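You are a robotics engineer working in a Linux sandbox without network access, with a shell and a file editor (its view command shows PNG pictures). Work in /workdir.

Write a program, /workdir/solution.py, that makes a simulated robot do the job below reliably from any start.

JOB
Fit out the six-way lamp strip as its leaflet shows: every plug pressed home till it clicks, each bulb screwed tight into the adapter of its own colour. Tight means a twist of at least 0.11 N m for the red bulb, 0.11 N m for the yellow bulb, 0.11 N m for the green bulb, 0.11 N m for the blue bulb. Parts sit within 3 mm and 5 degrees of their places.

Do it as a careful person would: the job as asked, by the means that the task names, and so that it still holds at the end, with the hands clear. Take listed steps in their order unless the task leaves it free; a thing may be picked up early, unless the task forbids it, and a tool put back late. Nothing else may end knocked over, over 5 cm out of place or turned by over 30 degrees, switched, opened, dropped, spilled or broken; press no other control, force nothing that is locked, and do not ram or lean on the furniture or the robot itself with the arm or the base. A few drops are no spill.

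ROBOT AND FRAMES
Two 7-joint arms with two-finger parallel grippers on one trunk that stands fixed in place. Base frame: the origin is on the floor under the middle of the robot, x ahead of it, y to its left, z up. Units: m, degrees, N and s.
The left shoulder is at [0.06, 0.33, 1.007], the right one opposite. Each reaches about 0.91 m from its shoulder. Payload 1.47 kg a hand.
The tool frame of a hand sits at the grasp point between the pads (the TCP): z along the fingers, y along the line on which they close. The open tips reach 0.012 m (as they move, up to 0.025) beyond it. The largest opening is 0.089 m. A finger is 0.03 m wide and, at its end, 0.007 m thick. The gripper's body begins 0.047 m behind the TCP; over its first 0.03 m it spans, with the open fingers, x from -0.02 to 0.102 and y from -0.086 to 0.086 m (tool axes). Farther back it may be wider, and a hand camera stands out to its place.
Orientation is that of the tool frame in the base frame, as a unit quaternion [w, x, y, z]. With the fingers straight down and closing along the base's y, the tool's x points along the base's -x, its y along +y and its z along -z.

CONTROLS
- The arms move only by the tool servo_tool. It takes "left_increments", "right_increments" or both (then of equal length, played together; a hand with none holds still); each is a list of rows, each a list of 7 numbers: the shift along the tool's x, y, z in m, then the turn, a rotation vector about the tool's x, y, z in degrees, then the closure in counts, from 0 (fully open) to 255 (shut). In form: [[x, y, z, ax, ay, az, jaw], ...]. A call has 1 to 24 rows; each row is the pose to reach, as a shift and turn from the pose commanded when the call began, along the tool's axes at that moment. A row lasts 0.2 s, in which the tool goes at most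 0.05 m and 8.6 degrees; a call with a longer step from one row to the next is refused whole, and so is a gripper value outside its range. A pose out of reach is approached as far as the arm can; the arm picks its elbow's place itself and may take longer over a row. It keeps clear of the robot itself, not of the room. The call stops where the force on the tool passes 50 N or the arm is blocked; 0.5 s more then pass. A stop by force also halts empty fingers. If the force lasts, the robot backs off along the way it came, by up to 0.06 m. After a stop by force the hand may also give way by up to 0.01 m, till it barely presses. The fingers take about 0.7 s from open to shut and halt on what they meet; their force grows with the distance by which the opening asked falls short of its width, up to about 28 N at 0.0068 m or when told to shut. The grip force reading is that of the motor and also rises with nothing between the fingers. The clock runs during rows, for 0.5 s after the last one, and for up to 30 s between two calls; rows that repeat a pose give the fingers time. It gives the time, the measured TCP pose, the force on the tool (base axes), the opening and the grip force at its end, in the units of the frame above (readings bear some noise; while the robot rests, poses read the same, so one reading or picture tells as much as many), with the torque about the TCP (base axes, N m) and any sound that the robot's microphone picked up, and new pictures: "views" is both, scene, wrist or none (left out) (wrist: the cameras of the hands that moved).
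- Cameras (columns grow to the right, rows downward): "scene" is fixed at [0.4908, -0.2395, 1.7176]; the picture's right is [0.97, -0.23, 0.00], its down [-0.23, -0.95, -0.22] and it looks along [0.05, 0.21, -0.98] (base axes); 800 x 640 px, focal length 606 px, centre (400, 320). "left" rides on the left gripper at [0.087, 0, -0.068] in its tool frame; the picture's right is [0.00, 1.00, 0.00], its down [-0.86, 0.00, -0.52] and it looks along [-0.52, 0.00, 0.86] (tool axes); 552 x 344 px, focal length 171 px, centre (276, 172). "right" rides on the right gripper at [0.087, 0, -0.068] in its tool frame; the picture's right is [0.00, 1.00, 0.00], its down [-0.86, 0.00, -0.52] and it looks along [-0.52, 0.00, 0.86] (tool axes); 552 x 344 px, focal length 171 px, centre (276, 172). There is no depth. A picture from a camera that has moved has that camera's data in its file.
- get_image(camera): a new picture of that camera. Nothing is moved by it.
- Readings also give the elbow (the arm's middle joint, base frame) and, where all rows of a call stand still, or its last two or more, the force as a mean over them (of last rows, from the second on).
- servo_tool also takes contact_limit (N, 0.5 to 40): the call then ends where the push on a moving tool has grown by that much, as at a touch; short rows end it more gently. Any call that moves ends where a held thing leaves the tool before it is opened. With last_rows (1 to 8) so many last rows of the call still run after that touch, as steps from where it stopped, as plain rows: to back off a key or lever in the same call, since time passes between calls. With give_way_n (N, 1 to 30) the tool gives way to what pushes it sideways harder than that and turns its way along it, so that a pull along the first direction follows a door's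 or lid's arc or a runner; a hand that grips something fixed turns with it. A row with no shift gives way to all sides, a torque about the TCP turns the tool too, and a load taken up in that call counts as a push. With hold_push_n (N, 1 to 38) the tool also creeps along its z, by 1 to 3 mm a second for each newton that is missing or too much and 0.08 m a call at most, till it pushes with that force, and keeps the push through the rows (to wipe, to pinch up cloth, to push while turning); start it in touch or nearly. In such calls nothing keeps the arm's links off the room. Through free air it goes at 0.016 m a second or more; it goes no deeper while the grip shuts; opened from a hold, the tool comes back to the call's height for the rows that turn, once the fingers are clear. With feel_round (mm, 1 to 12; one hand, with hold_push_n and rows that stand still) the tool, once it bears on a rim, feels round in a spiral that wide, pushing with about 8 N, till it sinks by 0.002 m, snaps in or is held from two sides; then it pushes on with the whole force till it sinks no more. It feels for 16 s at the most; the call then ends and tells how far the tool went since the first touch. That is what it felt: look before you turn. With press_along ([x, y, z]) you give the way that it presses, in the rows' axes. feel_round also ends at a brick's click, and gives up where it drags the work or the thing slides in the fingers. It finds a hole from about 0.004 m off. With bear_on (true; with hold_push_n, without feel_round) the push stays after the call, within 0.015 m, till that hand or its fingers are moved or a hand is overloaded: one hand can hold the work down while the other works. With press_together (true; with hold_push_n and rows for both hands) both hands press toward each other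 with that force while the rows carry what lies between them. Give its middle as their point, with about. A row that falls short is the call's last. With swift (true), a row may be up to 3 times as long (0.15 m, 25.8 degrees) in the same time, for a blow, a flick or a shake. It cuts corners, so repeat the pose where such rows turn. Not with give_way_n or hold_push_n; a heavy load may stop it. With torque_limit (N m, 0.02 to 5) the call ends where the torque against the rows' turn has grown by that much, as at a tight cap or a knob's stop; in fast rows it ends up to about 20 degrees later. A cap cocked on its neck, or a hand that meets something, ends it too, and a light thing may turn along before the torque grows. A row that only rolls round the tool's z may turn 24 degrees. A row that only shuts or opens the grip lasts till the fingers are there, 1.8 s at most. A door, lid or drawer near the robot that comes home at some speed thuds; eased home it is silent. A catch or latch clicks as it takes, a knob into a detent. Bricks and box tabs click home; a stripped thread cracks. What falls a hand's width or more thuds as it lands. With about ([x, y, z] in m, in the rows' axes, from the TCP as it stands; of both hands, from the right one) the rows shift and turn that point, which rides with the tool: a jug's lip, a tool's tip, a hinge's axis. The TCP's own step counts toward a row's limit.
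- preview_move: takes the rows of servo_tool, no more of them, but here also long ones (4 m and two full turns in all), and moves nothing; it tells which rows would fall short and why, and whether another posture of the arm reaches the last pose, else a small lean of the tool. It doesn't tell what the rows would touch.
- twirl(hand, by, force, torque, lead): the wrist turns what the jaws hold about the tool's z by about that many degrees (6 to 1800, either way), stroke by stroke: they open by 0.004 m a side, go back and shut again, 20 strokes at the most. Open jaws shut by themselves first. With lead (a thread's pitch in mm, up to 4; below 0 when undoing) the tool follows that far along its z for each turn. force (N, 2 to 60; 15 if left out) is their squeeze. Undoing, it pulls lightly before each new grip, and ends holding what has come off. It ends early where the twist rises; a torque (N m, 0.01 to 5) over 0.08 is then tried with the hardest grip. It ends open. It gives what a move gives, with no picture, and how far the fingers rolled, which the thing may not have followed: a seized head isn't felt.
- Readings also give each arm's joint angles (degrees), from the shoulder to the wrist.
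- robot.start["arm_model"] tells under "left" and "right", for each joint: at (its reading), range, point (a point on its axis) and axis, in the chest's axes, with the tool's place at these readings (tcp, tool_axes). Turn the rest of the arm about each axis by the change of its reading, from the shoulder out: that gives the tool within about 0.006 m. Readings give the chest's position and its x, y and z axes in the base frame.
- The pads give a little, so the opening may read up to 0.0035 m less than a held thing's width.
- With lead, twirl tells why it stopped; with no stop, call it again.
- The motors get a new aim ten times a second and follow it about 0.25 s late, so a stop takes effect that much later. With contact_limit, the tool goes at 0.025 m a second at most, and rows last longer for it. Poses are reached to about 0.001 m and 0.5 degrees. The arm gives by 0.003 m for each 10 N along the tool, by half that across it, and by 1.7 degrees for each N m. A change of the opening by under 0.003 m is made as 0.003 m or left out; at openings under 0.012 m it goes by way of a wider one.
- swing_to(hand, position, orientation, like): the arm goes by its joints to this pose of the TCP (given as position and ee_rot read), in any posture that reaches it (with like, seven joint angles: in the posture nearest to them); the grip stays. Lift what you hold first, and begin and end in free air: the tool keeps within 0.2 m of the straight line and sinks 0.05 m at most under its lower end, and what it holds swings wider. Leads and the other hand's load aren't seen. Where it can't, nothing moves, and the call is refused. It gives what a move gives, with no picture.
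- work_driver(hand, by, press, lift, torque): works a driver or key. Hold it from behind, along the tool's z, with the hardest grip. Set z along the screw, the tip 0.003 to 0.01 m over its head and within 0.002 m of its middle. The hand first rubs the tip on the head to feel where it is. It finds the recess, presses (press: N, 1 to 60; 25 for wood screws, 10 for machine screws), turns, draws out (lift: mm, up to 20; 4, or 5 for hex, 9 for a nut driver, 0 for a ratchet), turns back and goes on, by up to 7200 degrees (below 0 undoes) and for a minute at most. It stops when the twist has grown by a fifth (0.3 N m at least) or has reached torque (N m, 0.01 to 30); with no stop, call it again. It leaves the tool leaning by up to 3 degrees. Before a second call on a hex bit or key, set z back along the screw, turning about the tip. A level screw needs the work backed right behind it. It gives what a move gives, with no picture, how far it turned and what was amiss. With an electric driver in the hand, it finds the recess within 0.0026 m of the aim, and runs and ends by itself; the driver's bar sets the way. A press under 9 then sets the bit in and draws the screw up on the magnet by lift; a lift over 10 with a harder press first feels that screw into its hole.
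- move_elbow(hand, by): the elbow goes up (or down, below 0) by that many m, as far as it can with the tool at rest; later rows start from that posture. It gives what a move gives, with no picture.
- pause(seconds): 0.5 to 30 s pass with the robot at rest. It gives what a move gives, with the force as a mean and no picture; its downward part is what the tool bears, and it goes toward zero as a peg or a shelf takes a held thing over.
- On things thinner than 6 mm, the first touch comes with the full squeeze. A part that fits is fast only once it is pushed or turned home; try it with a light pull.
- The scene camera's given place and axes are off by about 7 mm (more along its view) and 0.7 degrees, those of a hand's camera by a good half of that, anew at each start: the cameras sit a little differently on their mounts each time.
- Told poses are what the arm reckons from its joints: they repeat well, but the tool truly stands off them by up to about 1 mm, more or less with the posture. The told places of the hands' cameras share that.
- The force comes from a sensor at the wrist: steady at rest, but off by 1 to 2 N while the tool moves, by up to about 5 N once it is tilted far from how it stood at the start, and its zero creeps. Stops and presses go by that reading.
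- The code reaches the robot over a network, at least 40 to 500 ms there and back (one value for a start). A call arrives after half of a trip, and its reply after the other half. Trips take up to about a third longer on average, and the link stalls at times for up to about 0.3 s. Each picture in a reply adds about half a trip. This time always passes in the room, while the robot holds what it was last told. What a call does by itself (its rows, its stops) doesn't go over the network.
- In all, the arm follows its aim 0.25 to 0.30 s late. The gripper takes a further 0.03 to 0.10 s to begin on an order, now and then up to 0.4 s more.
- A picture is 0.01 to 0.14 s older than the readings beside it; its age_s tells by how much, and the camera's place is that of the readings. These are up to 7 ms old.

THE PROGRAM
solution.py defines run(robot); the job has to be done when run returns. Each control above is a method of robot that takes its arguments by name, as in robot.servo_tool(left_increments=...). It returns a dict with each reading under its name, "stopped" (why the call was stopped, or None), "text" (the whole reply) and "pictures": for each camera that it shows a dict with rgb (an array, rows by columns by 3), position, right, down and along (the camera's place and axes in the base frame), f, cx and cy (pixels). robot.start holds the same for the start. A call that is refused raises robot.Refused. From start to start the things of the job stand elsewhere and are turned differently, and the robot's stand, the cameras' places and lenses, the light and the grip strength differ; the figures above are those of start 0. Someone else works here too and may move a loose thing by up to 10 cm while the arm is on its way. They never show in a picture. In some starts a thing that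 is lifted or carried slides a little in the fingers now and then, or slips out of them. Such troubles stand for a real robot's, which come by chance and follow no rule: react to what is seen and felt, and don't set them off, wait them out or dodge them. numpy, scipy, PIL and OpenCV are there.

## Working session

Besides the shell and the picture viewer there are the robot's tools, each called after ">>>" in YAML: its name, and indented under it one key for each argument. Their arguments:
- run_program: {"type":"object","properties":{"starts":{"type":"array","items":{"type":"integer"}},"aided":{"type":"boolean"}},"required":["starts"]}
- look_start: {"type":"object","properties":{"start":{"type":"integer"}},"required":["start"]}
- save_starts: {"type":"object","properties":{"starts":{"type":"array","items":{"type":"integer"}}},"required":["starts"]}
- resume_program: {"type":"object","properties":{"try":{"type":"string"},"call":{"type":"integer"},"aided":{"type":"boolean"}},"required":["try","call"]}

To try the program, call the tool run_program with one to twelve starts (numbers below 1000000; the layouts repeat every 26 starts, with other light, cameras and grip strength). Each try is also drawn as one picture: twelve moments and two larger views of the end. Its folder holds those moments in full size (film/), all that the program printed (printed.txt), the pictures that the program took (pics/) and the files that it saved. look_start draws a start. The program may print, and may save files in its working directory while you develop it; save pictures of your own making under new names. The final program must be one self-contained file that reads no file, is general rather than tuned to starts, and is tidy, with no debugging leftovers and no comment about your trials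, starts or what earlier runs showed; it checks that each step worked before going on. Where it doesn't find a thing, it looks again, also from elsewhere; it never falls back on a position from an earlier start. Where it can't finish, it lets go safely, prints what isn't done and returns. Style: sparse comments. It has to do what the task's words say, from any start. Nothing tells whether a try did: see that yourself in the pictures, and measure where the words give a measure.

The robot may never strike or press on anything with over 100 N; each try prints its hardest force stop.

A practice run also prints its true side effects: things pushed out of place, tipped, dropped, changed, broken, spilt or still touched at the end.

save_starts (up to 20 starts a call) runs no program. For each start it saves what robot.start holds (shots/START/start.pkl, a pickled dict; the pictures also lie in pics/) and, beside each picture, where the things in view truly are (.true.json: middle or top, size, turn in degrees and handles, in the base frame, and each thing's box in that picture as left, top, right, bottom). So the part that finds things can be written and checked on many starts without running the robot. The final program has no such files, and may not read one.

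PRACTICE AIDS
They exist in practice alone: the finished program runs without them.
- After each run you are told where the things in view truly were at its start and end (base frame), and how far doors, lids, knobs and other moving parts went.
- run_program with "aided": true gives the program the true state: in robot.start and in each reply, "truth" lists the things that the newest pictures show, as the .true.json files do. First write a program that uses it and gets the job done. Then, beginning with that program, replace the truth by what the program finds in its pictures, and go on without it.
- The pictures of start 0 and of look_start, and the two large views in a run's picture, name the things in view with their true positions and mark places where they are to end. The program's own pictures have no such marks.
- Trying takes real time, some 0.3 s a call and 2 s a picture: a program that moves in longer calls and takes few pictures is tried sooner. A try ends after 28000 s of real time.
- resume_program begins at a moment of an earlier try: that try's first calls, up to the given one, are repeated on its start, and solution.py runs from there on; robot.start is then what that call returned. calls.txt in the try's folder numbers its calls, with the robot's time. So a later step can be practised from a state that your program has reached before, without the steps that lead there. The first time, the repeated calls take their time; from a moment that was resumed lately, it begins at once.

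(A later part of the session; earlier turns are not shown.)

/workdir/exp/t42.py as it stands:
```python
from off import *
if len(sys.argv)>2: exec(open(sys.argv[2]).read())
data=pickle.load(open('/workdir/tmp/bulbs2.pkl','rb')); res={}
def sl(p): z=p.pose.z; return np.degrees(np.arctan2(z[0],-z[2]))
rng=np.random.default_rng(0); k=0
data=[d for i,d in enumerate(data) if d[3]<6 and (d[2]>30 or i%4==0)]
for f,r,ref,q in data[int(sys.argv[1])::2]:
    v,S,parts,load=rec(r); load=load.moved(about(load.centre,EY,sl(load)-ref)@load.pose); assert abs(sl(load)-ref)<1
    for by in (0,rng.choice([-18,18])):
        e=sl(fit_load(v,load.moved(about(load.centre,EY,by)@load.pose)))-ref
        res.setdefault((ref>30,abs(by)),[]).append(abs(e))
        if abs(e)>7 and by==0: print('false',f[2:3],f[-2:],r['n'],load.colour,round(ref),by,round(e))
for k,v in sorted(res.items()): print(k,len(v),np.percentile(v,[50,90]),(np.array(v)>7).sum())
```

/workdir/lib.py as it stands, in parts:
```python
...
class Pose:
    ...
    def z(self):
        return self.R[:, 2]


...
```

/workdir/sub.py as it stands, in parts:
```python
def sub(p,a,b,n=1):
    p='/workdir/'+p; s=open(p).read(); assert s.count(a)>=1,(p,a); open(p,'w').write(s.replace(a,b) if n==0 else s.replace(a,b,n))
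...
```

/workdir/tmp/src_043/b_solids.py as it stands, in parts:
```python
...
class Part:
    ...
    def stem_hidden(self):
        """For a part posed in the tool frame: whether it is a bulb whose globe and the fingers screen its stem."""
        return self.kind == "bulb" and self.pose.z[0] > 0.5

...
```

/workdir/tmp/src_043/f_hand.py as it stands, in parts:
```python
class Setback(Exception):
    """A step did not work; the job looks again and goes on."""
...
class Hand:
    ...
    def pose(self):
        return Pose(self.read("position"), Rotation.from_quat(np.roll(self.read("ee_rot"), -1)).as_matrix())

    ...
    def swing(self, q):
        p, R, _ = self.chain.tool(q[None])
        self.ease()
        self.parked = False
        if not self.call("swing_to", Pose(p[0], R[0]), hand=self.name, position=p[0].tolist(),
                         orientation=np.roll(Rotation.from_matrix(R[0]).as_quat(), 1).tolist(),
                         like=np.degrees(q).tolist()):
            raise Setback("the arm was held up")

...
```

```bash
cd /workdir && export PYTHONPATH=$PYTHONPATH:exp OMP_NUM_THREADS=1 && python3 - <<'E'
from sub import *
sub('src/b_solids.py','self.pose.z[0] > 0.5','self.pose.z[0] > 0.3')
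sub('src/f_hand.py','raise Setback("the arm was held up")','''raise Setback(f"the arm was held up: {self.readings['stopped']}")''')
E
python3 build.py exp/dev.py && (python3 exp/t42.py 0 > tmp/o0.txt & python3 exp/t42.py 1 > tmp/o1.txt; wait; cat tmp/o0.txt tmp/o1.txt); cat exp/dev.py; cat lg.sh
```

```text
(np.False_, 0) 25 [0.3 0.8] 0
(np.False_, np.int64(18)) 25 [1.5 2.9] 0
(np.True_, 0) 16 [0.3 0.8] 0
(np.True_, np.int64(18)) 16 [18.  18.2] 16
(np.False_, 0) 26 [0.4 1.5] 0
(np.False_, np.int64(18)) 26 [ 2.1 17.3] 5
(np.True_, 0) 15 [0.1 0.5] 0
(np.True_, np.int64(18)) 15 [17.8 18. ] 15
import pickle,time,os
np.set_printoptions(precision=1,suppress=True,linewidth=250)
class Proxy:
    def __init__(s,r,n=0): s.r=r; s.n=n; s.start=r.start; s.Refused=r.Refused; s.t=0; s.truth=None; s.log=open('log.txt','w'); s.pics=open('pics.pkl','wb')
    def __getattr__(s,k):
        def f(**a):
            try: o=getattr(s.r,k)(**a)
            except s.r.Refused as e: say('REFUSED',k,a.get('hand'),np.rint(a.get('like',[])).astype(int),np.array(a.get('position',[]))*1e3,str(e)[:20]); raise
            s.n+=1
            if k=='get_image': s.truth=o.get('truth'); s.pic=o['pictures'][a['camera']]; return o
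            s.t=o['t']; h=a.get('hand') or [x for x in a if 'incr' in x][0].split('_')[0]
            ex=[l[:170].replace('the commanded pose is now the measured one','').replace('the force on the tool changed by as much as was asked','force') for l in o['text'].split('\n') if not l.startswith(('t:','left','right','chest'))]
            opt={x:v for x,v in a.items() if x in('contact_limit','hold_push_n','torque_limit','feel_round','swift')}
            print('    ',s.n,o['t'],h[0],k[:5],len(a.get(h+'_increments',[])),*opt.items(),np.array(o[h+'_position'])*1e3,'g',round(o[h+'_finger_gap']*1e3,1),'F',o[h+'_force'],'T',o[h+'_wrist_torque'],np.rint(o[h+'_joint angles']).astype(int) if k=='swing_to' else '',*ex,file=s.log,flush=True)
            return o
        return f
PX=None
def say(*a):
    if PX: print(PX.n,round(PX.t),*a,file=PX.log,flush=True)
def tname(p): return 'dome night light' if p.kind=='night light' else f'{p.colour} bulb'+' adapter'*(p.kind=='adapter')
def err(p,pose=None):
    pose=pose or p.pose; m=pose.at(EZ*(p.shape.top+p.shape.foot)/2); T=[t for t in (PX.truth or []) if t['name']==tname(p)]
    s=f'{p.name} {m*1e3} tilt {angle_between(pose.z,EZ):.0f}'
    if not T: return s
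    t=min(T,key=lambda t:np.linalg.norm(m-t['centre']))
    return s+f' ERR {(m-t["centre"])*1e3} tilt {t["tilt"]} yaw {t["yaw"]} pins {bearing(pose.R[:,0]):.0f}/{np.degrees(np.arcsin(pose.R[2,0])):.0f}'
def hook(owner,name,before=None,after=None):
    f=getattr(owner,name) if owner else globals()[name]
    def g(*a,**k):
        if before: before(*a,**k)
        t=time.process_time()
        try: r=f(*a,**k)
        except Setback as e:
            if not hasattr(e,'told'): e.told=1; say('SETBACK',e)
            raise
        if after: after(r,time.process_time()-t,*a,**k)
        return r
    setattr(owner,name,g) if owner else globals().__setitem__(name,g)
def state(c): return dict(bench=c.bench,mounts=c.mounts,parts=[(p.pose,p.tries,p in c.fitted) for p in c.parts],gauged=[v.camera for v in c.gauge_views],hands=[(h.aim,h.jaw,h.load and (h.load.kind,h.load.colour,h.load.pose),h.parked,h.lens) for h in c.hands],flags=[(p.inspected,p.pins_known,p.rests) for p in c.parts],held=[h.part and c.parts.index(h.part) for h in c.hands])
def plain(x):
    if isinstance(x,Pose): return {'P':(x.p,x.R)}
    if isinstance(x,Bench): return {'B':(plain(x.rack),plain(x.strip))}
    if isinstance(x,dict): return {k:plain(v) for k,v in x.items()}
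    if isinstance(x,(list,tuple)): return [plain(v) for v in x]
    return x
def unplain(x):
    if isinstance(x,dict): return Pose(*x['P']) if 'P' in x else Bench(*map(unplain,x['B'])) if 'B' in x else {k:unplain(v) for k,v in x.items()}
    return [unplain(v) for v in x] if isinstance(x,list) else x
def keep(c,v): pickle.dump(dict(n=PX.n,pic=PX.pic,cam=v.camera,gap=v.gap,truth=PX.truth,state=plain(state(c))),PX.pics); PX.pics.flush()
def checkpoint(c,*a,**k):
    pickle.dump((plain(state(c)),c.readings|{'pictures':{}},[{k:plain(x) for k,x in v.__dict__.items() if k not in('screens','masks')}|{'rgb':v.rgb.astype(np.float16)} for v in c.gauge_views] if not os.path.exists('g%d'%len(c.gauge_views)) else None),open(f'cp{PX.n}.pkl','wb')); open('g%d'%len(c.gauge_views),'a').write(f'{PX.n} '); say('== checkpoint')
def restore(c,folder,n):
    st,rd,gv=pickle.load(open(f'{folder}/cp{n}.pkl','rb')); st=unplain(st)
    gv=gv or pickle.load(open(f'{folder}/cp%s.pkl'%open(f'{folder}/g%d'%len(st['gauged'])).read().split()[0],'rb'))[2]
    c.bench,c.mounts=st['bench'],st['mounts']; c.readings.update(rd)
    for d in gv:
        v=View.__new__(View); v.__dict__.update(unplain(d)); v.rgb=v.rgb.astype(np.float32); v.masks={}; v.glare=np.float32(getattr(v,'glare',0*v.rgb[...,0])); v.screens=gripper_boxes(v.tool,v.gap,False) if v.tool else []; c.gauge_views.append(v)
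    for p,(pose,tries,f) in zip(c.parts,st['parts']):
        p.pose,p.tries=pose,tries
        if f: c.fitted.append(p)
    for p,f in zip(c.parts,st.get('flags',[])): p.inspected,p.pins_known,p.rests=f
    for h,(aim,jaw,load,parked,lens) in zip(c.hands,st['hands']): h.aim,h.jaw,h.load,h.parked,h.lens=aim,jaw,load and Part(*load),parked,lens
    for h,k in zip(c.hands,st.get('held',[None,None])): h.part=None if k is None else c.parts[k]
def slant(pl): z=pl.tool.R.T@pl.part.pose.z; return round(np.degrees(np.arctan2(z[0],-z[2])))
def hold(pl): l=pl.part.moved(pl.tool.inverse()@pl.part.pose); return ('END' if l.endwise else f'sl{slant(pl)} d{(tip_reach(2*l.shape.radius)-l.centre[2])*1e3:.0f}')+f' op{pl.opening*1e3:.0f}'
def install():
    hook(Cell,'look',after=lambda v,t,c,h:(keep(c,v),say(' look',v.matches,'drift',(v.drift.at(v.tool.at([0,0,.06]))-v.tool.at([0,0,.06]))*1e3)))
    hook(Cell,'overview',after=lambda v,t,c:keep(c,v))
    hook(Cell,'gauge',after=lambda r,t,c,h:t>.05 and say('gauge',h.name,c.bench.rack.p*1e3,round(bearing(c.bench.rack.R[:,0]),2),c.bench.rack.local(c.bench.strip.p)*1e3,c.mounts[h.name]*1e3,[v.matches for v in c.gauge_views],f'{t:.1f}s'))
    hook(Cell,'recognise',after=lambda r,t,c,v,w,*a:[say('  found',err(p) if p.pose else p.name+' MISSING') for p in w]+[say(f'  {t:.1f}s')])
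    hook(Cell,'review',after=lambda r,t,c,p:say(' review',err(p)))
    hook(Cell,'inspect',after=lambda r,t,c,h,p,q:say(' inspect',err(p)))
    hook(Cell,'go'); hook(Cell,'survey')
    hook(None,'next_move',after=lambda r,t,c,p,a:say('plan',(r[1].__name__ if r[1] else 'screw'),r[0].goal.sweep,r[0].part.name,r[0].hand.name,'cost %.2f'%r[0].cost,'slant',slant(r[0]),'roll %.0f'%np.degrees(np.arcsin(r[0].tool.R[2,1])),'open %.0f'%(r[0].opening*1e3),f'{t:.1f}s'))
    hook(None,'check_load',after=lambda v,t,c,h:say(' load',h.load.centre*1e3,h.load.pose.z*57.3,err(h.load,v@c.views[-1].tool@h.load.pose)))
    hook(None,'lower',after=lambda r,t,*a:say(' lower -> %.1f'%(r*1e3)))
    hook(None,'advance',before=checkpoint)
    hook(None,'pick',before=lambda c,p:say('NOTE pick',p.part.name,p.hand.name,'cost %.2f'%p.cost,hold(p),'->%.0f'%(p.goal.depth*1e3)))
    hook(None,'boxed_in',after=lambda r,t,c:say('NOTE boxed',[p.name for p in r],f'{t:.0f}s'))
    hook(None,'recover',before=checkpoint)
    hook(Turner,'tighten',after=lambda r,t,s:say(' tighten',r,'%.3f'%s.twist()))
    hook(Turner,'run_down',after=lambda r,t,s,p:say(' run_down',r,'%.3f'%s.twist()))
    hook(None,'screw_in',after=lambda r,t,c,p:say('NOTE screwed',p.part.name,round(p.part.turned),'sw',p.goal.sweep,'sl',SL[0],(p.part.pose.p-c.adapter(p.part).mouth(720).p)*1e3),before=lambda c,p:SL.__setitem__(0,slant(p)))
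    hook(Turner,'release',after=lambda r,t,s:say(' NOTE bore %.3f'%r if r>.1 else ' bore %.3f'%r,'at %.0f'%s.angle))
SL=[0]
real_run=run
def run(robot):
    global PX
    install()
    if RESUME:
        robot.start['pictures']=pickle.load(open('/workdir/shots/0/start.pkl','rb'))['pictures']
        st,rd,_=pickle.load(open('/workdir/runs/%s/cp%d.pkl'%RESUME,'rb')); robot.start.update({k:v for k,v in rd.items() if k not in robot.start})
        PX=Proxy(robot,RESUME[1]); steps=kit(); cell=Cell(PX,sum(steps,[])); restore(cell,'/workdir/runs/'+RESUME[0],RESUME[1]); ONWARD(cell,steps)
    else:
        PX=Proxy(robot); FROM_START(PX)
RESUME=None; FROM_START=real_run; ONWARD=work
#!/bin/bash
# terse log: plans, setbacks, odd calls
for d in "$@"; do echo "## $d"; grep -E "plan |SETBACK|REFUSED|MISSING|heard|NOTE" $d/log.txt | sed -E 's/\[[^]]*\] g/g/; s/ T \[[^]]*\]//; s/cost /c/; s/slant /sl/; s/roll /ro/; s/open /op/' | cut -c1-150 | awk '{k=$3 $4 $5 $6 $7; if(k!=l||$3!="plan")print; l=k}'; done
```

```bash
cd /workdir && cat src/c_vision.py src/e_arm.py
```

```text
# ---------------------------------------------------------------- vision

# Per colour: the mix of r, g, b that tells it, and the share of brightness from which it counts.
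COLOURS = {"red": ((1, -0.8, -0.2), 0.34, 0.50), "yellow": ((0.5, 0.5, -1), 0.36, 0.48),
           "green": ((-0.6, 1, -0.4), 0.14, 0.27), "blue": ((-0.4, -0.6, 1), 0.24, 0.36),
           "lilac": ((1.5, -3, 1.5), 0.04, 0.09)}
DARK = np.full(3, -1 / 3)
MOUNT_SPREAD = np.array([0.003, 0.003, 0.005, 0.006, 0.006, 0.006])
ARM_SPREAD = np.array([0.0005] * 3 + [0.0012] * 3)
# Outline of a wide open finger as its hand's camera sees it: from, to, outward (tool frame, mm).
FINGER_EDGES = np.array([[(-12, 44.7, 10.9), (11, 44.7, 10.9), (0, -1, 1)],
                         [(-14.9, 44.7, -18), (-14.9, 44.7, 8), (-1, -1, 0)],
                         [(14.3, 47.5, 11.4), (14.3, 50, 11.4), (1, 0, 1)],
                         [(15.2, 51.8, 3), (15.2, 51.8, 10), (1, 1, 0)]])


def ramp(x, low, high):
    return np.clip((x - low) / (high - low), 0, 1)


class View:
    def __init__(self, picture, camera, mount=np.zeros(6), to_tool=None, gap=0.0):
        axes = np.c_[picture["right"], picture["down"], picture["along"]]
        self.told = Pose(picture["position"], Rotation.from_matrix(axes).as_matrix())
        self.camera, self.tool, self.gap = camera, to_tool and self.told @ to_tool, gap
        self.screens = gripper_boxes(self.tool, gap, with_camera=False) if to_tool else []
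        self.place(mount)
        self.f, self.middle = picture["f"], np.array([picture["cx"], picture["cy"]]) - 0.5
        rgb = cv2.GaussianBlur(np.asarray(picture["rgb"], np.float32), (0, 0), 0.6)
        high, low = rgb.max(2), rgb.min(2)
        grey = rgb[(high > 70) & (high < 245) & (high - low < 0.25 * high)]
        light = grey[np.argsort(grey[:, 1])[len(grey) * 3 // 5:]]
        self.rgb = rgb * (175 / np.median(light, 0) if len(grey) > 500 else 1)
        self.glare = ramp(low, 225, 245)
        self.masks, self.matches, self.finger_matches = {}, 0, np.zeros(2)

    def place(self, mount, arm_error=np.zeros(6)):
        """Set the camera's true pose. drift takes poses as the arm reckons them to true ones."""
        self.pose = self.told.nudged(mount + arm_error)
        self.drift = self.pose @ self.told.nudged(mount).inverse()

    def project(self, points):
        c = self.pose.local(points)
        return self.middle + self.f * c[..., :2] / np.maximum(c[..., 2:], 1e-3)

    def cast(self, pixels, height):
        rays = np.insert((np.asarray(pixels) - self.middle) / self.f, 2, 1, -1) @ self.pose.R.T
        return self.pose.p + rays * (height - self.pose.p[2]) / np.minimum(rays[..., 2:], -1e-3)

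    def sample(self, image, pixels):
        flat = pixels.reshape(-1, 2).T[::-1]
        planes = image.reshape(*image.shape[:2], -1)
        values = [map_coordinates(planes[..., k], flat, order=1) for k in range(planes.shape[2])]
        return np.stack(values, -1).reshape(pixels.shape[:-1] + image.shape[2:])

    def mask(self, name):
        if name not in self.masks:
            r, g, b = cv2.GaussianBlur(self.rgb, (0, 0), 0.6).transpose(2, 0, 1)
            high, low = np.maximum(np.maximum(r, g), b), np.minimum(np.minimum(r, g), b)
            plain = 1 - ramp((high - low) / (high + 25), 0.14, 0.26)
            if name == "wood":
                m = ramp(np.minimum(r - g, g - b) / (high + 10), 0.05, 0.10) * (1 - self.mask("yellow"))
            elif name == "dark":
                m = plain * (1 - ramp(high, 60, 105))
            elif name == "pale":
                m = plain * ramp(high, 130, 200)
            else:
                lead = {"red": r - np.maximum(g, b), "yellow": np.minimum(r, g) - b, "green": g - np.maximum(r, b),
                        "blue": b - np.maximum(r, g), "lilac": np.minimum(r, b) - g}[name]
                m = ramp(lead / (high + 10), *COLOURS[name][1:]) * ramp(high, 40, 65)
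            self.masks[name] = m.astype(np.float32)
        return self.masks[name]

    def sees(self, points, solids=(), margin=3):
        pixels = self.project(points)
        seen = (pixels > margin).all(-1) & (pixels < 2 * self.middle - margin).all(-1)
        rays = unit(self.pose.p - points)
        for solid, slack in [(s, -0.7 * MM) for s in solids] + [(s, 1.5 * MM) for s in self.screens]:
            reach = dot(solid.centre - points, rays)
            miss = np.linalg.norm(points + np.maximum(reach, 0)[:, None] * rays - solid.centre, axis=1)
            near = np.flatnonzero(seen & (miss < solid.size))
            if len(near):
                limit = np.linalg.norm(self.pose.p - points[near], axis=1) - 0.035
                step = np.maximum(reach[near] - solid.size, 2 * MM)
                for _ in range(24):
                    d = solid.distance(points[near] + np.minimum(step, limit)[:, None] * rays[near])
                    seen[near[d < slack]] = False
                    step += np.maximum(d - slack, 1.5 * MM)
        return seen

    def edges(self, points, normals, cues, reach):
        """Look across each expected edge. Gives pixels per metre of shift, the offset found, and whether found."""
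        flat = (normals @ self.pose.R)[:, :2]
        length = np.linalg.norm(flat, axis=1, keepdims=True)
        gain = normals * self.f / (self.pose.local(points)[:, 2:] * length)
        steps = np.arange(-np.ceil(reach) - 1, np.ceil(reach) + 1.1, 0.5)
        colours = self.sample(self.rgb, self.project(points)[:, None] + steps[:, None] * (flat / length)[:, None])
        fall, steps = colours[:, :-3] - colours[:, 3:], steps[:-3] + 0.75
        strength = np.where(cues.any(1)[:, None], dot(fall, cues[:, None]), np.abs(fall).mean(2))
        a, b, c = strength[:, :-2], strength[:, 1:-1], strength[:, 2:]
        peaks = np.where((b >= a) & (b > c), b, 0)
        k = (peaks / (1 + (steps[1:-1] / reach) ** 2)).argmax(1)
        a, b, c, peak = (s[np.arange(len(k)), k] for s in (a, b, c, peaks))
        offset = steps[k + 1] + 0.25 * (a - c) / np.minimum(a - 2 * b + c, -1e-6)
        return gain, offset, peak > 9

    def plan(self, name, frame, half, step):
        """A mask as it would look from straight above, on the plane of a level frame."""
        x, y = np.meshgrid(*(np.arange(-h, h + step / 2, step) for h in half))
        pixels = self.project(frame.at(np.stack([x, y, 0 * x], -1))).astype(np.float32)
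        return cv2.remap(self.mask(name), pixels, None, cv2.INTER_LINEAR)


def twist_rows(points, gain, frame):
    """How offsets change as the points shift and turn with a frame, in its own axes."""
    return np.c_[gain @ frame.R, np.cross(points - frame.p, gain) @ frame.R]


def robust_solve(rows, offsets, prior_rows, prior_offsets, scale, noise=1.0):
    x = np.zeros(rows.shape[1])
    for k in range(6):
        weight = 1 / (1 + ((offsets - rows @ x) / (scale * max(1, 3 - k))) ** 2) / noise ** 2
        x = np.linalg.solve(rows.T @ (rows * weight[:, None]) + prior_rows.T @ prior_rows,
                            rows.T @ (weight * offsets) + prior_rows.T @ prior_offsets)
    return x


def bench_edges(view, bench, parts, reach):
    points, tangents, out, which = bench.edges()
    rays = view.pose.p - points
    normals = unit(np.cross(tangents, rays))
    normals *= np.sign(dot(normals, out))[:, None]
    depth = np.maximum(bench.strip.p[2] - points[:, 2], 0) * which
    at_rim = bench.strip.local(points + rays * (depth / rays[:, 2])[:, None])
    in_well = np.linalg.norm(at_rim[:, None] - SOCKETS, axis=2).min(1) < SOCKET_RADIUS - 1.5 * MM
    seen = view.sees(points, parts, reach + 3) & (in_well | (depth < MM)) & (unit(rays)[:, 2] > 0.45)
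    points, which = points[seen], which[seen]
    gain, offset, found = view.edges(points, normals[seen], np.tile(DARK, (len(points), 1)), reach)
    return points[found], gain[found], offset[found], which[found]


def finger_outline(view):
    """Points on the two fingers' edges, one finger after the other, and the way out of them."""
    tool, t = view.drift @ view.tool, np.linspace(0, 1, 7)[:, None]
    first, last, out = (np.concatenate([e, e * [1, -1, 1]]) for e in FINGER_EDGES.transpose(1, 0, 2))
    points = tool.at((first[:, None] + t * (last - first)[:, None]).reshape(-1, 3) * MM)
    tangents, out = (np.repeat(v @ tool.R.T, len(t), 0) for v in (last - first, out))
    normals = unit(np.cross(tangents, view.pose.p - points))
    return points, normals * np.sign(dot(normals, out))[:, None]


def finger_edges(view, reach):
    points, normals = finger_outline(view)
    gain, offset, found = view.edges(points, normals, np.tile(DARK, (len(points), 1)), reach)
    view.finger_matches = (found & (np.abs(offset) < 0.7)).reshape(2, -1).mean(1)
    return points[found], gain[found], offset[found]


def seek_fingers(views):
    """Set the camera's shift on its mount roughly, to where the fingers show best."""
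    across = np.arange(-15, 15.1, 1.25) * MM
    shifts, score = grid(across, across, np.arange(-22, 22.1, 2) * MM), 0
    for view in views:
        view.place(np.zeros(6))
        points, normals = finger_outline(view)
        spots, light = points - (shifts @ view.pose.R.T)[:, None], view.rgb.max(2)
        dim, bright = (view.sample(light, view.project(spots + by * normals)) for by in (-1.5 * MM, 1.5 * MM))
        score += (np.clip(bright - dim, -20, 20) - 20 * ramp(dim, 70, 110)).mean(1)
    mount = np.r_[shifts[score.argmax()], 0, 0, 0]
    for view in views:
        view.place(mount)
    return mount


def well_contrast(view, centres, radius):
    """For each row of centres, how much darker the picture is within the radius than just outside."""
    ring, light = heading(np.arange(12) * 30), view.rgb.mean(2)
    dim, bright = (view.sample(light, view.project(centres[:, :, None] + (radius + by) * ring)) for by in (-0.004, 0.004))
    return np.clip(bright - dim, -40, 40).mean((1, 2))


def shift_bench(views, bench):
    """Slide a roughly known bench to where its holes and sockets show best."""
    across = np.arange(-0.06, 0.061, 0.004)
    shifts = grid(across, across, np.arange(-0.04, 0.041, 0.008))
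    score = sum(well_contrast(view, shifts[:, None] + centres, radius) for view in views for centres, radius in
                ((bench.rack.at(HOLES), HOLE_RADIUS), (bench.strip.at(SOCKETS), SOCKET_RADIUS)))
    return Bench(*(frame.shifted(shifts[score.argmax()]) for frame in (bench.rack, bench.strip)))


def find_racks(view):
    """For each large wooden patch, the rack pose that covers it best, if that is at a height to work at."""
    step = 0.004
    stencil = np.pad(np.ones(np.rint(2 * RACK_HALF[::-1] / step).astype(int), np.float32), 4, constant_values=-1)
    patches = cv2.morphologyEx((view.mask("wood") > 0.5).astype(np.uint8), cv2.MORPH_OPEN, np.ones((7, 7)))
    outlines = sorted(cv2.findContours(patches, cv2.RETR_EXTERNAL, cv2.CHAIN_APPROX_SIMPLE)[0], key=cv2.contourArea)
    for outline in outlines[-6:]:
        rough, fits = view.pose.p[2] - 1.0, []
        (x, y), (w, h), yaw = cv2.minAreaRect(view.cast(outline[:, 0], rough)[:, :2].astype(np.float32))
        for scale, by in product(2 * RACK_HALF[0] / max(w, h) * np.arange(0.9, 1.25, 0.02), range(-8, 9)):
            frame = level(*(view.pose.p + scale * ([x, y, rough] - view.pose.p)), yaw + 90 * (h > w) + by)
            if 0.4 < frame.p[2] < 1.1:
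                wood = view.plan("wood", frame, RACK_HALF + 0.1, step) - 0.5
                _, score, _, at = cv2.minMaxLoc(cv2.matchTemplate(wood, stencil, cv2.TM_CCORR))
                shift = (np.array(at) + (np.array(stencil.shape[::-1]) - 1) / 2) * step - RACK_HALF - 0.1
                fits.append((score, frame @ Pose(np.r_[shift, 0])))
        if fits:
            yield max(fits, key=lambda fit: fit[0])


def find_bench(view):
    """The rack as a wooden oblong and the strip as a row of wells beside it, or None."""
    shifts = grid(np.arange(-0.08, 0.08, 0.003), np.arange(0.12, 0.26, 0.003), [STRIP_HEIGHT - RACK_HEIGHT])
    for _, rack in sorted(find_racks(view), key=lambda fit: -fit[0]):
        fits = []
        for flip, by in product((0, 180), np.arange(-6, 6.1, 1.5)):
            frame = rack @ level(0, 0, 0, flip)
            score = well_contrast(view, frame.at(shifts[:, None] + SOCKETS @ turn(EZ, by).T), SOCKET_RADIUS)
            fits.append((score.max(), Bench(frame, frame @ level(*shifts[score.argmax()], by))))
        contrast, bench = max(fits, key=lambda fit: fit[0])
        if contrast > 22:
            return fit_bench([view], bench, {view.camera: np.zeros(6)}, reaches=(5, 4, 3, 2, 2), free="bench")[0]
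    return None


def fit_bench(views, bench, mounts, parts=(), reaches=(9, 7, 5, 3, 2, 1.5, 1.5), free="bench, mounts, arm"):
    """Fit the bench, the cameras' mounting errors and the arm's error in each view to rims and fingers."""
    cameras = sorted({v.camera for v in views})
    held = np.full(6, 1e-6)
    spread = [np.full(8, 1.0 if "bench" in free else 1e-6)]
    spread += [MOUNT_SPREAD * (2 if c == "scene" else 1) if "mounts" in free else held for c in cameras]
    spread = np.concatenate(spread + [ARM_SPREAD if "arm" in free and v.tool else held for v in views])
    state = np.zeros(len(spread))
    state[8:8 + 6 * len(cameras)] = np.concatenate([mounts[c] for c in cameras])
    expected = state * (spread < 1e-5)
    frames = [bench.rack, bench.strip]
    for reach in reaches:
        rows, offsets = [], []
        for i, view in enumerate(views):
            mount, own = 8 + 6 * cameras.index(view.camera), 8 + 6 * (len(cameras) + i)
            view.place(state[mount:mount + 6], state[own:own + 6])
            points, gain, offset, which = bench_edges(view, Bench(*frames), parts, reach)
            block = np.zeros((len(points), len(state)))
            for k, frame in enumerate(frames):
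                block[:, 4 * k:4 * k + 4] = twist_rows(points, gain, frame)[:, [0, 1, 2, 5]] * (which == k)[:, None]
            block[:, mount:mount + 6] = block[:, own:own + 6] = -twist_rows(points, gain, view.pose)
            rows.append(block)
            offsets.append(offset)
            view.matches = int((np.abs(offset) < 0.7).sum())
            if view.gap > 0.088 and "mounts" in free:
                points, gain, offset = finger_edges(view, reach)
                rows.append(np.zeros((len(points), len(state))))
                rows[-1][:, mount:mount + 6] = -twist_rows(points, gain, view.pose)
                offsets.append(offset)
        same_table = np.zeros(len(state))
        same_table[[2, 6]] = -1, 1
        misfit = STRIP_HEIGHT - RACK_HEIGHT - (frames[1].p[2] - frames[0].p[2])
        x = robust_solve(np.vstack(rows), np.concatenate(offsets), np.vstack([np.diag(1 / spread), same_table / 3e-4]),
                         np.r_[(expected - state) / spread, misfit / 3e-4], max(0.4, reach / 4))
        frames = [f @ level(*x[4 * k:4 * k + 3], np.degrees(x[4 * k + 3])) for k, f in enumerate(frames)]
        state[8:] += x[8:]
    return Bench(*frames), {**mounts, **{c: state[8 + 6 * k:14 + 6 * k] for k, c in enumerate(cameras)}}
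# ---------------------------------------------------------------- arms

# Balls round the links at zero angles: the joint they follow, ahead of and above the shoulder, radius.
LINK_BALLS = np.array([(0, 0, -0.2, 0.065), (0, 0, -0.1, 0.065), (0, 0, 0, 0.075), (2, 0, 0.1, 0.065),
                       (2, 0, 0.2, 0.06), (3, 0.05, 0.29, 0.075), (4, -0.01, 0.36, 0.055), (4, -0.025, 0.44, 0.05),
                       (5, -0.025, 0.52, 0.055), (5, -0.025, 0.61, 0.07), (6, -0.1, 0.62, 0.05),
                       (6, -0.1, 0.68, 0.047), (7, -0.1, 0.76, 0.06), (7, -0.1, 0.84, 0.055), (7, -0.19, 0.8, 0.035)])
ARM_BALLS = 12
# The other arm's root while it is parked: toward the middle and above its shoulder.
PARKED_BALLS = np.array([(0, -0.1), (0, 0), (0.05, 0.09), (0.095, 0.18), (0.095, 0.28)])


class Chain:
    """The kinematics of one arm, for many postures at once."""

    def __init__(self, start, hand):
        model = start["arm_model"][hand]
        chest = Pose(start["chest position"], np.transpose(start["chest axes"]))
        self.at = np.radians(model["at"])
        self.low, self.high = np.radians(model["range"]).T
        self.pivots, self.axes = chest.at(model["point"]), unit(model["axis"]) @ chest.R.T
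        self.end = chest @ Pose(model["tcp"], Rotation.from_matrix(np.transpose(model["tool_axes"])).as_matrix())
        self.crosses = np.cross(np.eye(3), self.axes[:, None])
        self.shoulder, self.random = self.pivots[1], np.random.default_rng(0)
        self.neighbour = self.shoulder * [1, -1, 1] + PARKED_BALLS @ [np.sign(self.shoulder[1]) * EY, EZ]
        self.owners, self.radii = LINK_BALLS[:, 0].astype(int), LINK_BALLS[:, 3]
        R, t = (a[0, self.owners] for a in self.links(np.zeros((1, 7))))
        self.centres = np.einsum("kij,ki->kj", R, self.shoulder + LINK_BALLS[:, 1:3] @ [EX, EZ] - t)

    def links(self, q):
        R, t = np.zeros((len(q), 8, 3, 3)), np.zeros((len(q), 8, 3))
        R[:, 0] = np.eye(3)
        for i, (K, pivot) in enumerate(zip(self.crosses, self.pivots)):
            by = (q[:, i] - self.at[i])[:, None, None]
            R[:, i + 1] = R[:, i] @ (np.eye(3) + np.sin(by) * K + (1 - np.cos(by)) * (K @ K))
            t[:, i + 1] = t[:, i] + (R[:, i] - R[:, i + 1]) @ pivot
        return R, t

    def tool(self, q):
        """Place, axes and Jacobian of the tool. A shift of 0.25 m counts like a turn of one radian."""
        R, t = self.links(q)
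        p = R[:, 7] @ self.end.p + t[:, 7]
        axes, pivots = (np.einsum("nkij,kj->nki", R[:, :7], v) for v in (self.axes, self.pivots))
        return p, R[:, 7] @ self.end.R, np.concatenate([4 * np.cross(axes, p[:, None] - pivots - t[:, :7]), axes], 2)

    def balls(self, q):
        R, t = (a[:, self.owners] for a in self.links(q))
        return np.einsum("nkij,kj->nki", R, self.centres) + t

    def solve(self, p, R, q, rounds=30):
        """Postures near q that reach p and, unless it is None, R; and which of them do."""
        for _ in range(rounds):
            at, axes, J = self.tool(q)
            error = 4 * (p - at)
            if R is not None:
                M = R @ axes.transpose(0, 2, 1)
                sine = (M[:, [2, 0, 1], [1, 2, 0]] - M[:, [1, 2, 0], [2, 0, 1]]) / 2
                angle = np.arctan2(np.linalg.norm(sine, axis=1), (np.trace(M, axis1=1, axis2=2) - 1) / 2)
                error = np.c_[error, unit(sine) * angle[:, None]]
            J = J[..., :error.shape[1]]
            step = (J @ np.linalg.solve(J.transpose(0, 2, 1) @ J + 0.002 * np.eye(J.shape[2]), error[..., None]))[..., 0]
            q = np.clip(q + step / np.maximum(1, np.abs(step).max(1, keepdims=True) / 0.5),
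                        self.low + 0.1, self.high - 0.1)
        return q, np.linalg.norm(error, axis=1) < 0.003

    def room(self, q, solids):
        """How far the links stay from the solids, and the hand and wrist from the roots of both arms."""
        balls = self.balls(q)
        own = np.linalg.norm(balls[:, 9:, None] - balls[:, None, :5], axis=3) - self.radii[9:, None] - self.radii[:5]
        other = np.linalg.norm(balls[:, 8:, None] - self.neighbour, axis=3) - self.radii[8:, None] - 0.07
        return np.min([own.min((1, 2)) - 0.018, other.min((1, 2)) - 0.055,
                       clearance(balls[:, 3:ARM_BALLS], self.radii[3:ARM_BALLS], solids, 0.03)], 0)

    def strain(self, q):
        """A cost for postures near the joints' ends, near a singularity, or with the elbow swung out."""
        slack = np.minimum(q - self.low, self.high - q)
        ease = np.linalg.svd(self.tool(q)[2], compute_uv=False)[:, -1]
        return (12 * (np.maximum(0.5 - slack, 0) ** 2).sum(1) + 60 * np.maximum(0.3 - ease, 0) ** 2
                + 0.4 * q[:, 2] ** 2)

    def postures(self, stations, near, solids, seeds=12):
        """For stations (hover pose, working pose, further poses): postures at the hover pose and their costs."""
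        hover, work, *further = ([np.repeat([getattr(pose, k) for pose in poses], seeds, 0) for k in "pR"]
                                 for poses in zip(*stations))
        out = work[0] - self.shoulder
        q = self.random.uniform([-0.5, -0.2, -0.7, 1, -2.6, -1, -2.7], [0.5, 0.8, 0.7, 2.2, 2.6, 1.8, 2.7], (len(out), 7))
        q[:, 0] += np.arctan2(out[:, 1], out[:, 0]) * np.sign(self.axes[0, 2])
        q[1::2, 4] /= 4
        q[::seeds] = near
        q, fine = self.solve(*work, q, 25)
        cost, room = self.strain(q), self.room(q, solids)
        for p, R in (*further, hover):
            moved, reached = self.solve(p, R, q, 8)
            fine &= reached
            change = np.abs(moved - q).max(1) - np.linalg.norm(R - work[1], axis=(1, 2))
            cost = np.maximum(cost, self.strain(moved) + 3 * np.maximum(change - 0.5, 0))
            room = np.minimum(room, self.room(moved, solids))
        cost = np.where(fine & (room > 0.004), cost + 2 * shortfall(room, 0.025), np.inf)
        return moved.reshape(-1, seeds, 7), cost.reshape(-1, seeds)

    def passable(self, first, last, body, solids, margin, ceiling, stride):
        q = np.linspace(first, last, 3 + int(np.abs(last - first).max() / 0.06))
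        p, R, _ = self.tool(q)
        stray = np.linalg.norm(np.cross(p - p[0], unit(p[-1] - p[0])), axis=1).max()
        return (np.abs(last - first).max() < stride and stray < (0.15 if np.isinf(ceiling) else 0.05)
                and p[:, 2].max() < ceiling and p[:, 2].min() > p[[0, -1], 2].min() - 0.035
                and self.room(q, solids).min() > min(0.004, self.room(q[:1], solids)[0] - 0.002)
                and body.room(p, R, solids, 0.02).min() > margin)

    def route(self, first, last, body, solids, keep_low, stride=np.inf, least_rise=0.0):
        """Postures to swing through from first to last, as few and as low as can be, or None."""
        p, R, _ = self.tool(np.array([first, last]))
        room = body.room(p, R, solids, 0.02).min()
        margin = min(0.012, room - 0.3 * abs(room) - 0.1 * MM)
        count = 3 + int(max(np.abs(last - first).max() / 0.45, np.linalg.norm(p[1] - p[0]) / 0.1))
        out = (p - self.shoulder) * [1, 1, 0]
        bow = np.linspace(*np.linalg.norm(out, axis=1), count)[:, None] * heading(np.linspace(*map(bearing, out), count))
        for rise, bend in product(least_rise + np.array([0, 0.03, 0.06, 0.1, 0.16, 0.24, 0.32]), (0.3, 1, -0.4)):
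            line = (1 - bend) * np.linspace(*p, count) + bend * (self.shoulder + bow)
            line[:, 2] = np.maximum(np.linspace(*p[:, 2], count), p[:, 2].min() + rise)
            ends = self.solve(line[[0, -1]], R, np.array([first, last]), 12)[0]
            path = np.vstack([first, self.solve(line, None, np.linspace(*ends, count), 12)[0], last])
            ceiling, hops = line[:, 2].max() + 0.04 if keep_low else np.inf, [0]
            while hops[-1] is not None and hops[-1] < len(path) - 1:
                hops.append(next((k for k in range(len(path) - 1, hops[-1], -1) if self.passable(
                    path[hops[-1]], path[k], body, solids, margin, ceiling, stride)), None))
            if hops[-1] is not None:
                return path[hops[1:]]
        return None


def effort(first, last):
    change = np.abs(last - first)
    return 0.15 * change.max(-1) + 0.05 * change.sum(-1) + 0.25 * change[..., 4]
```

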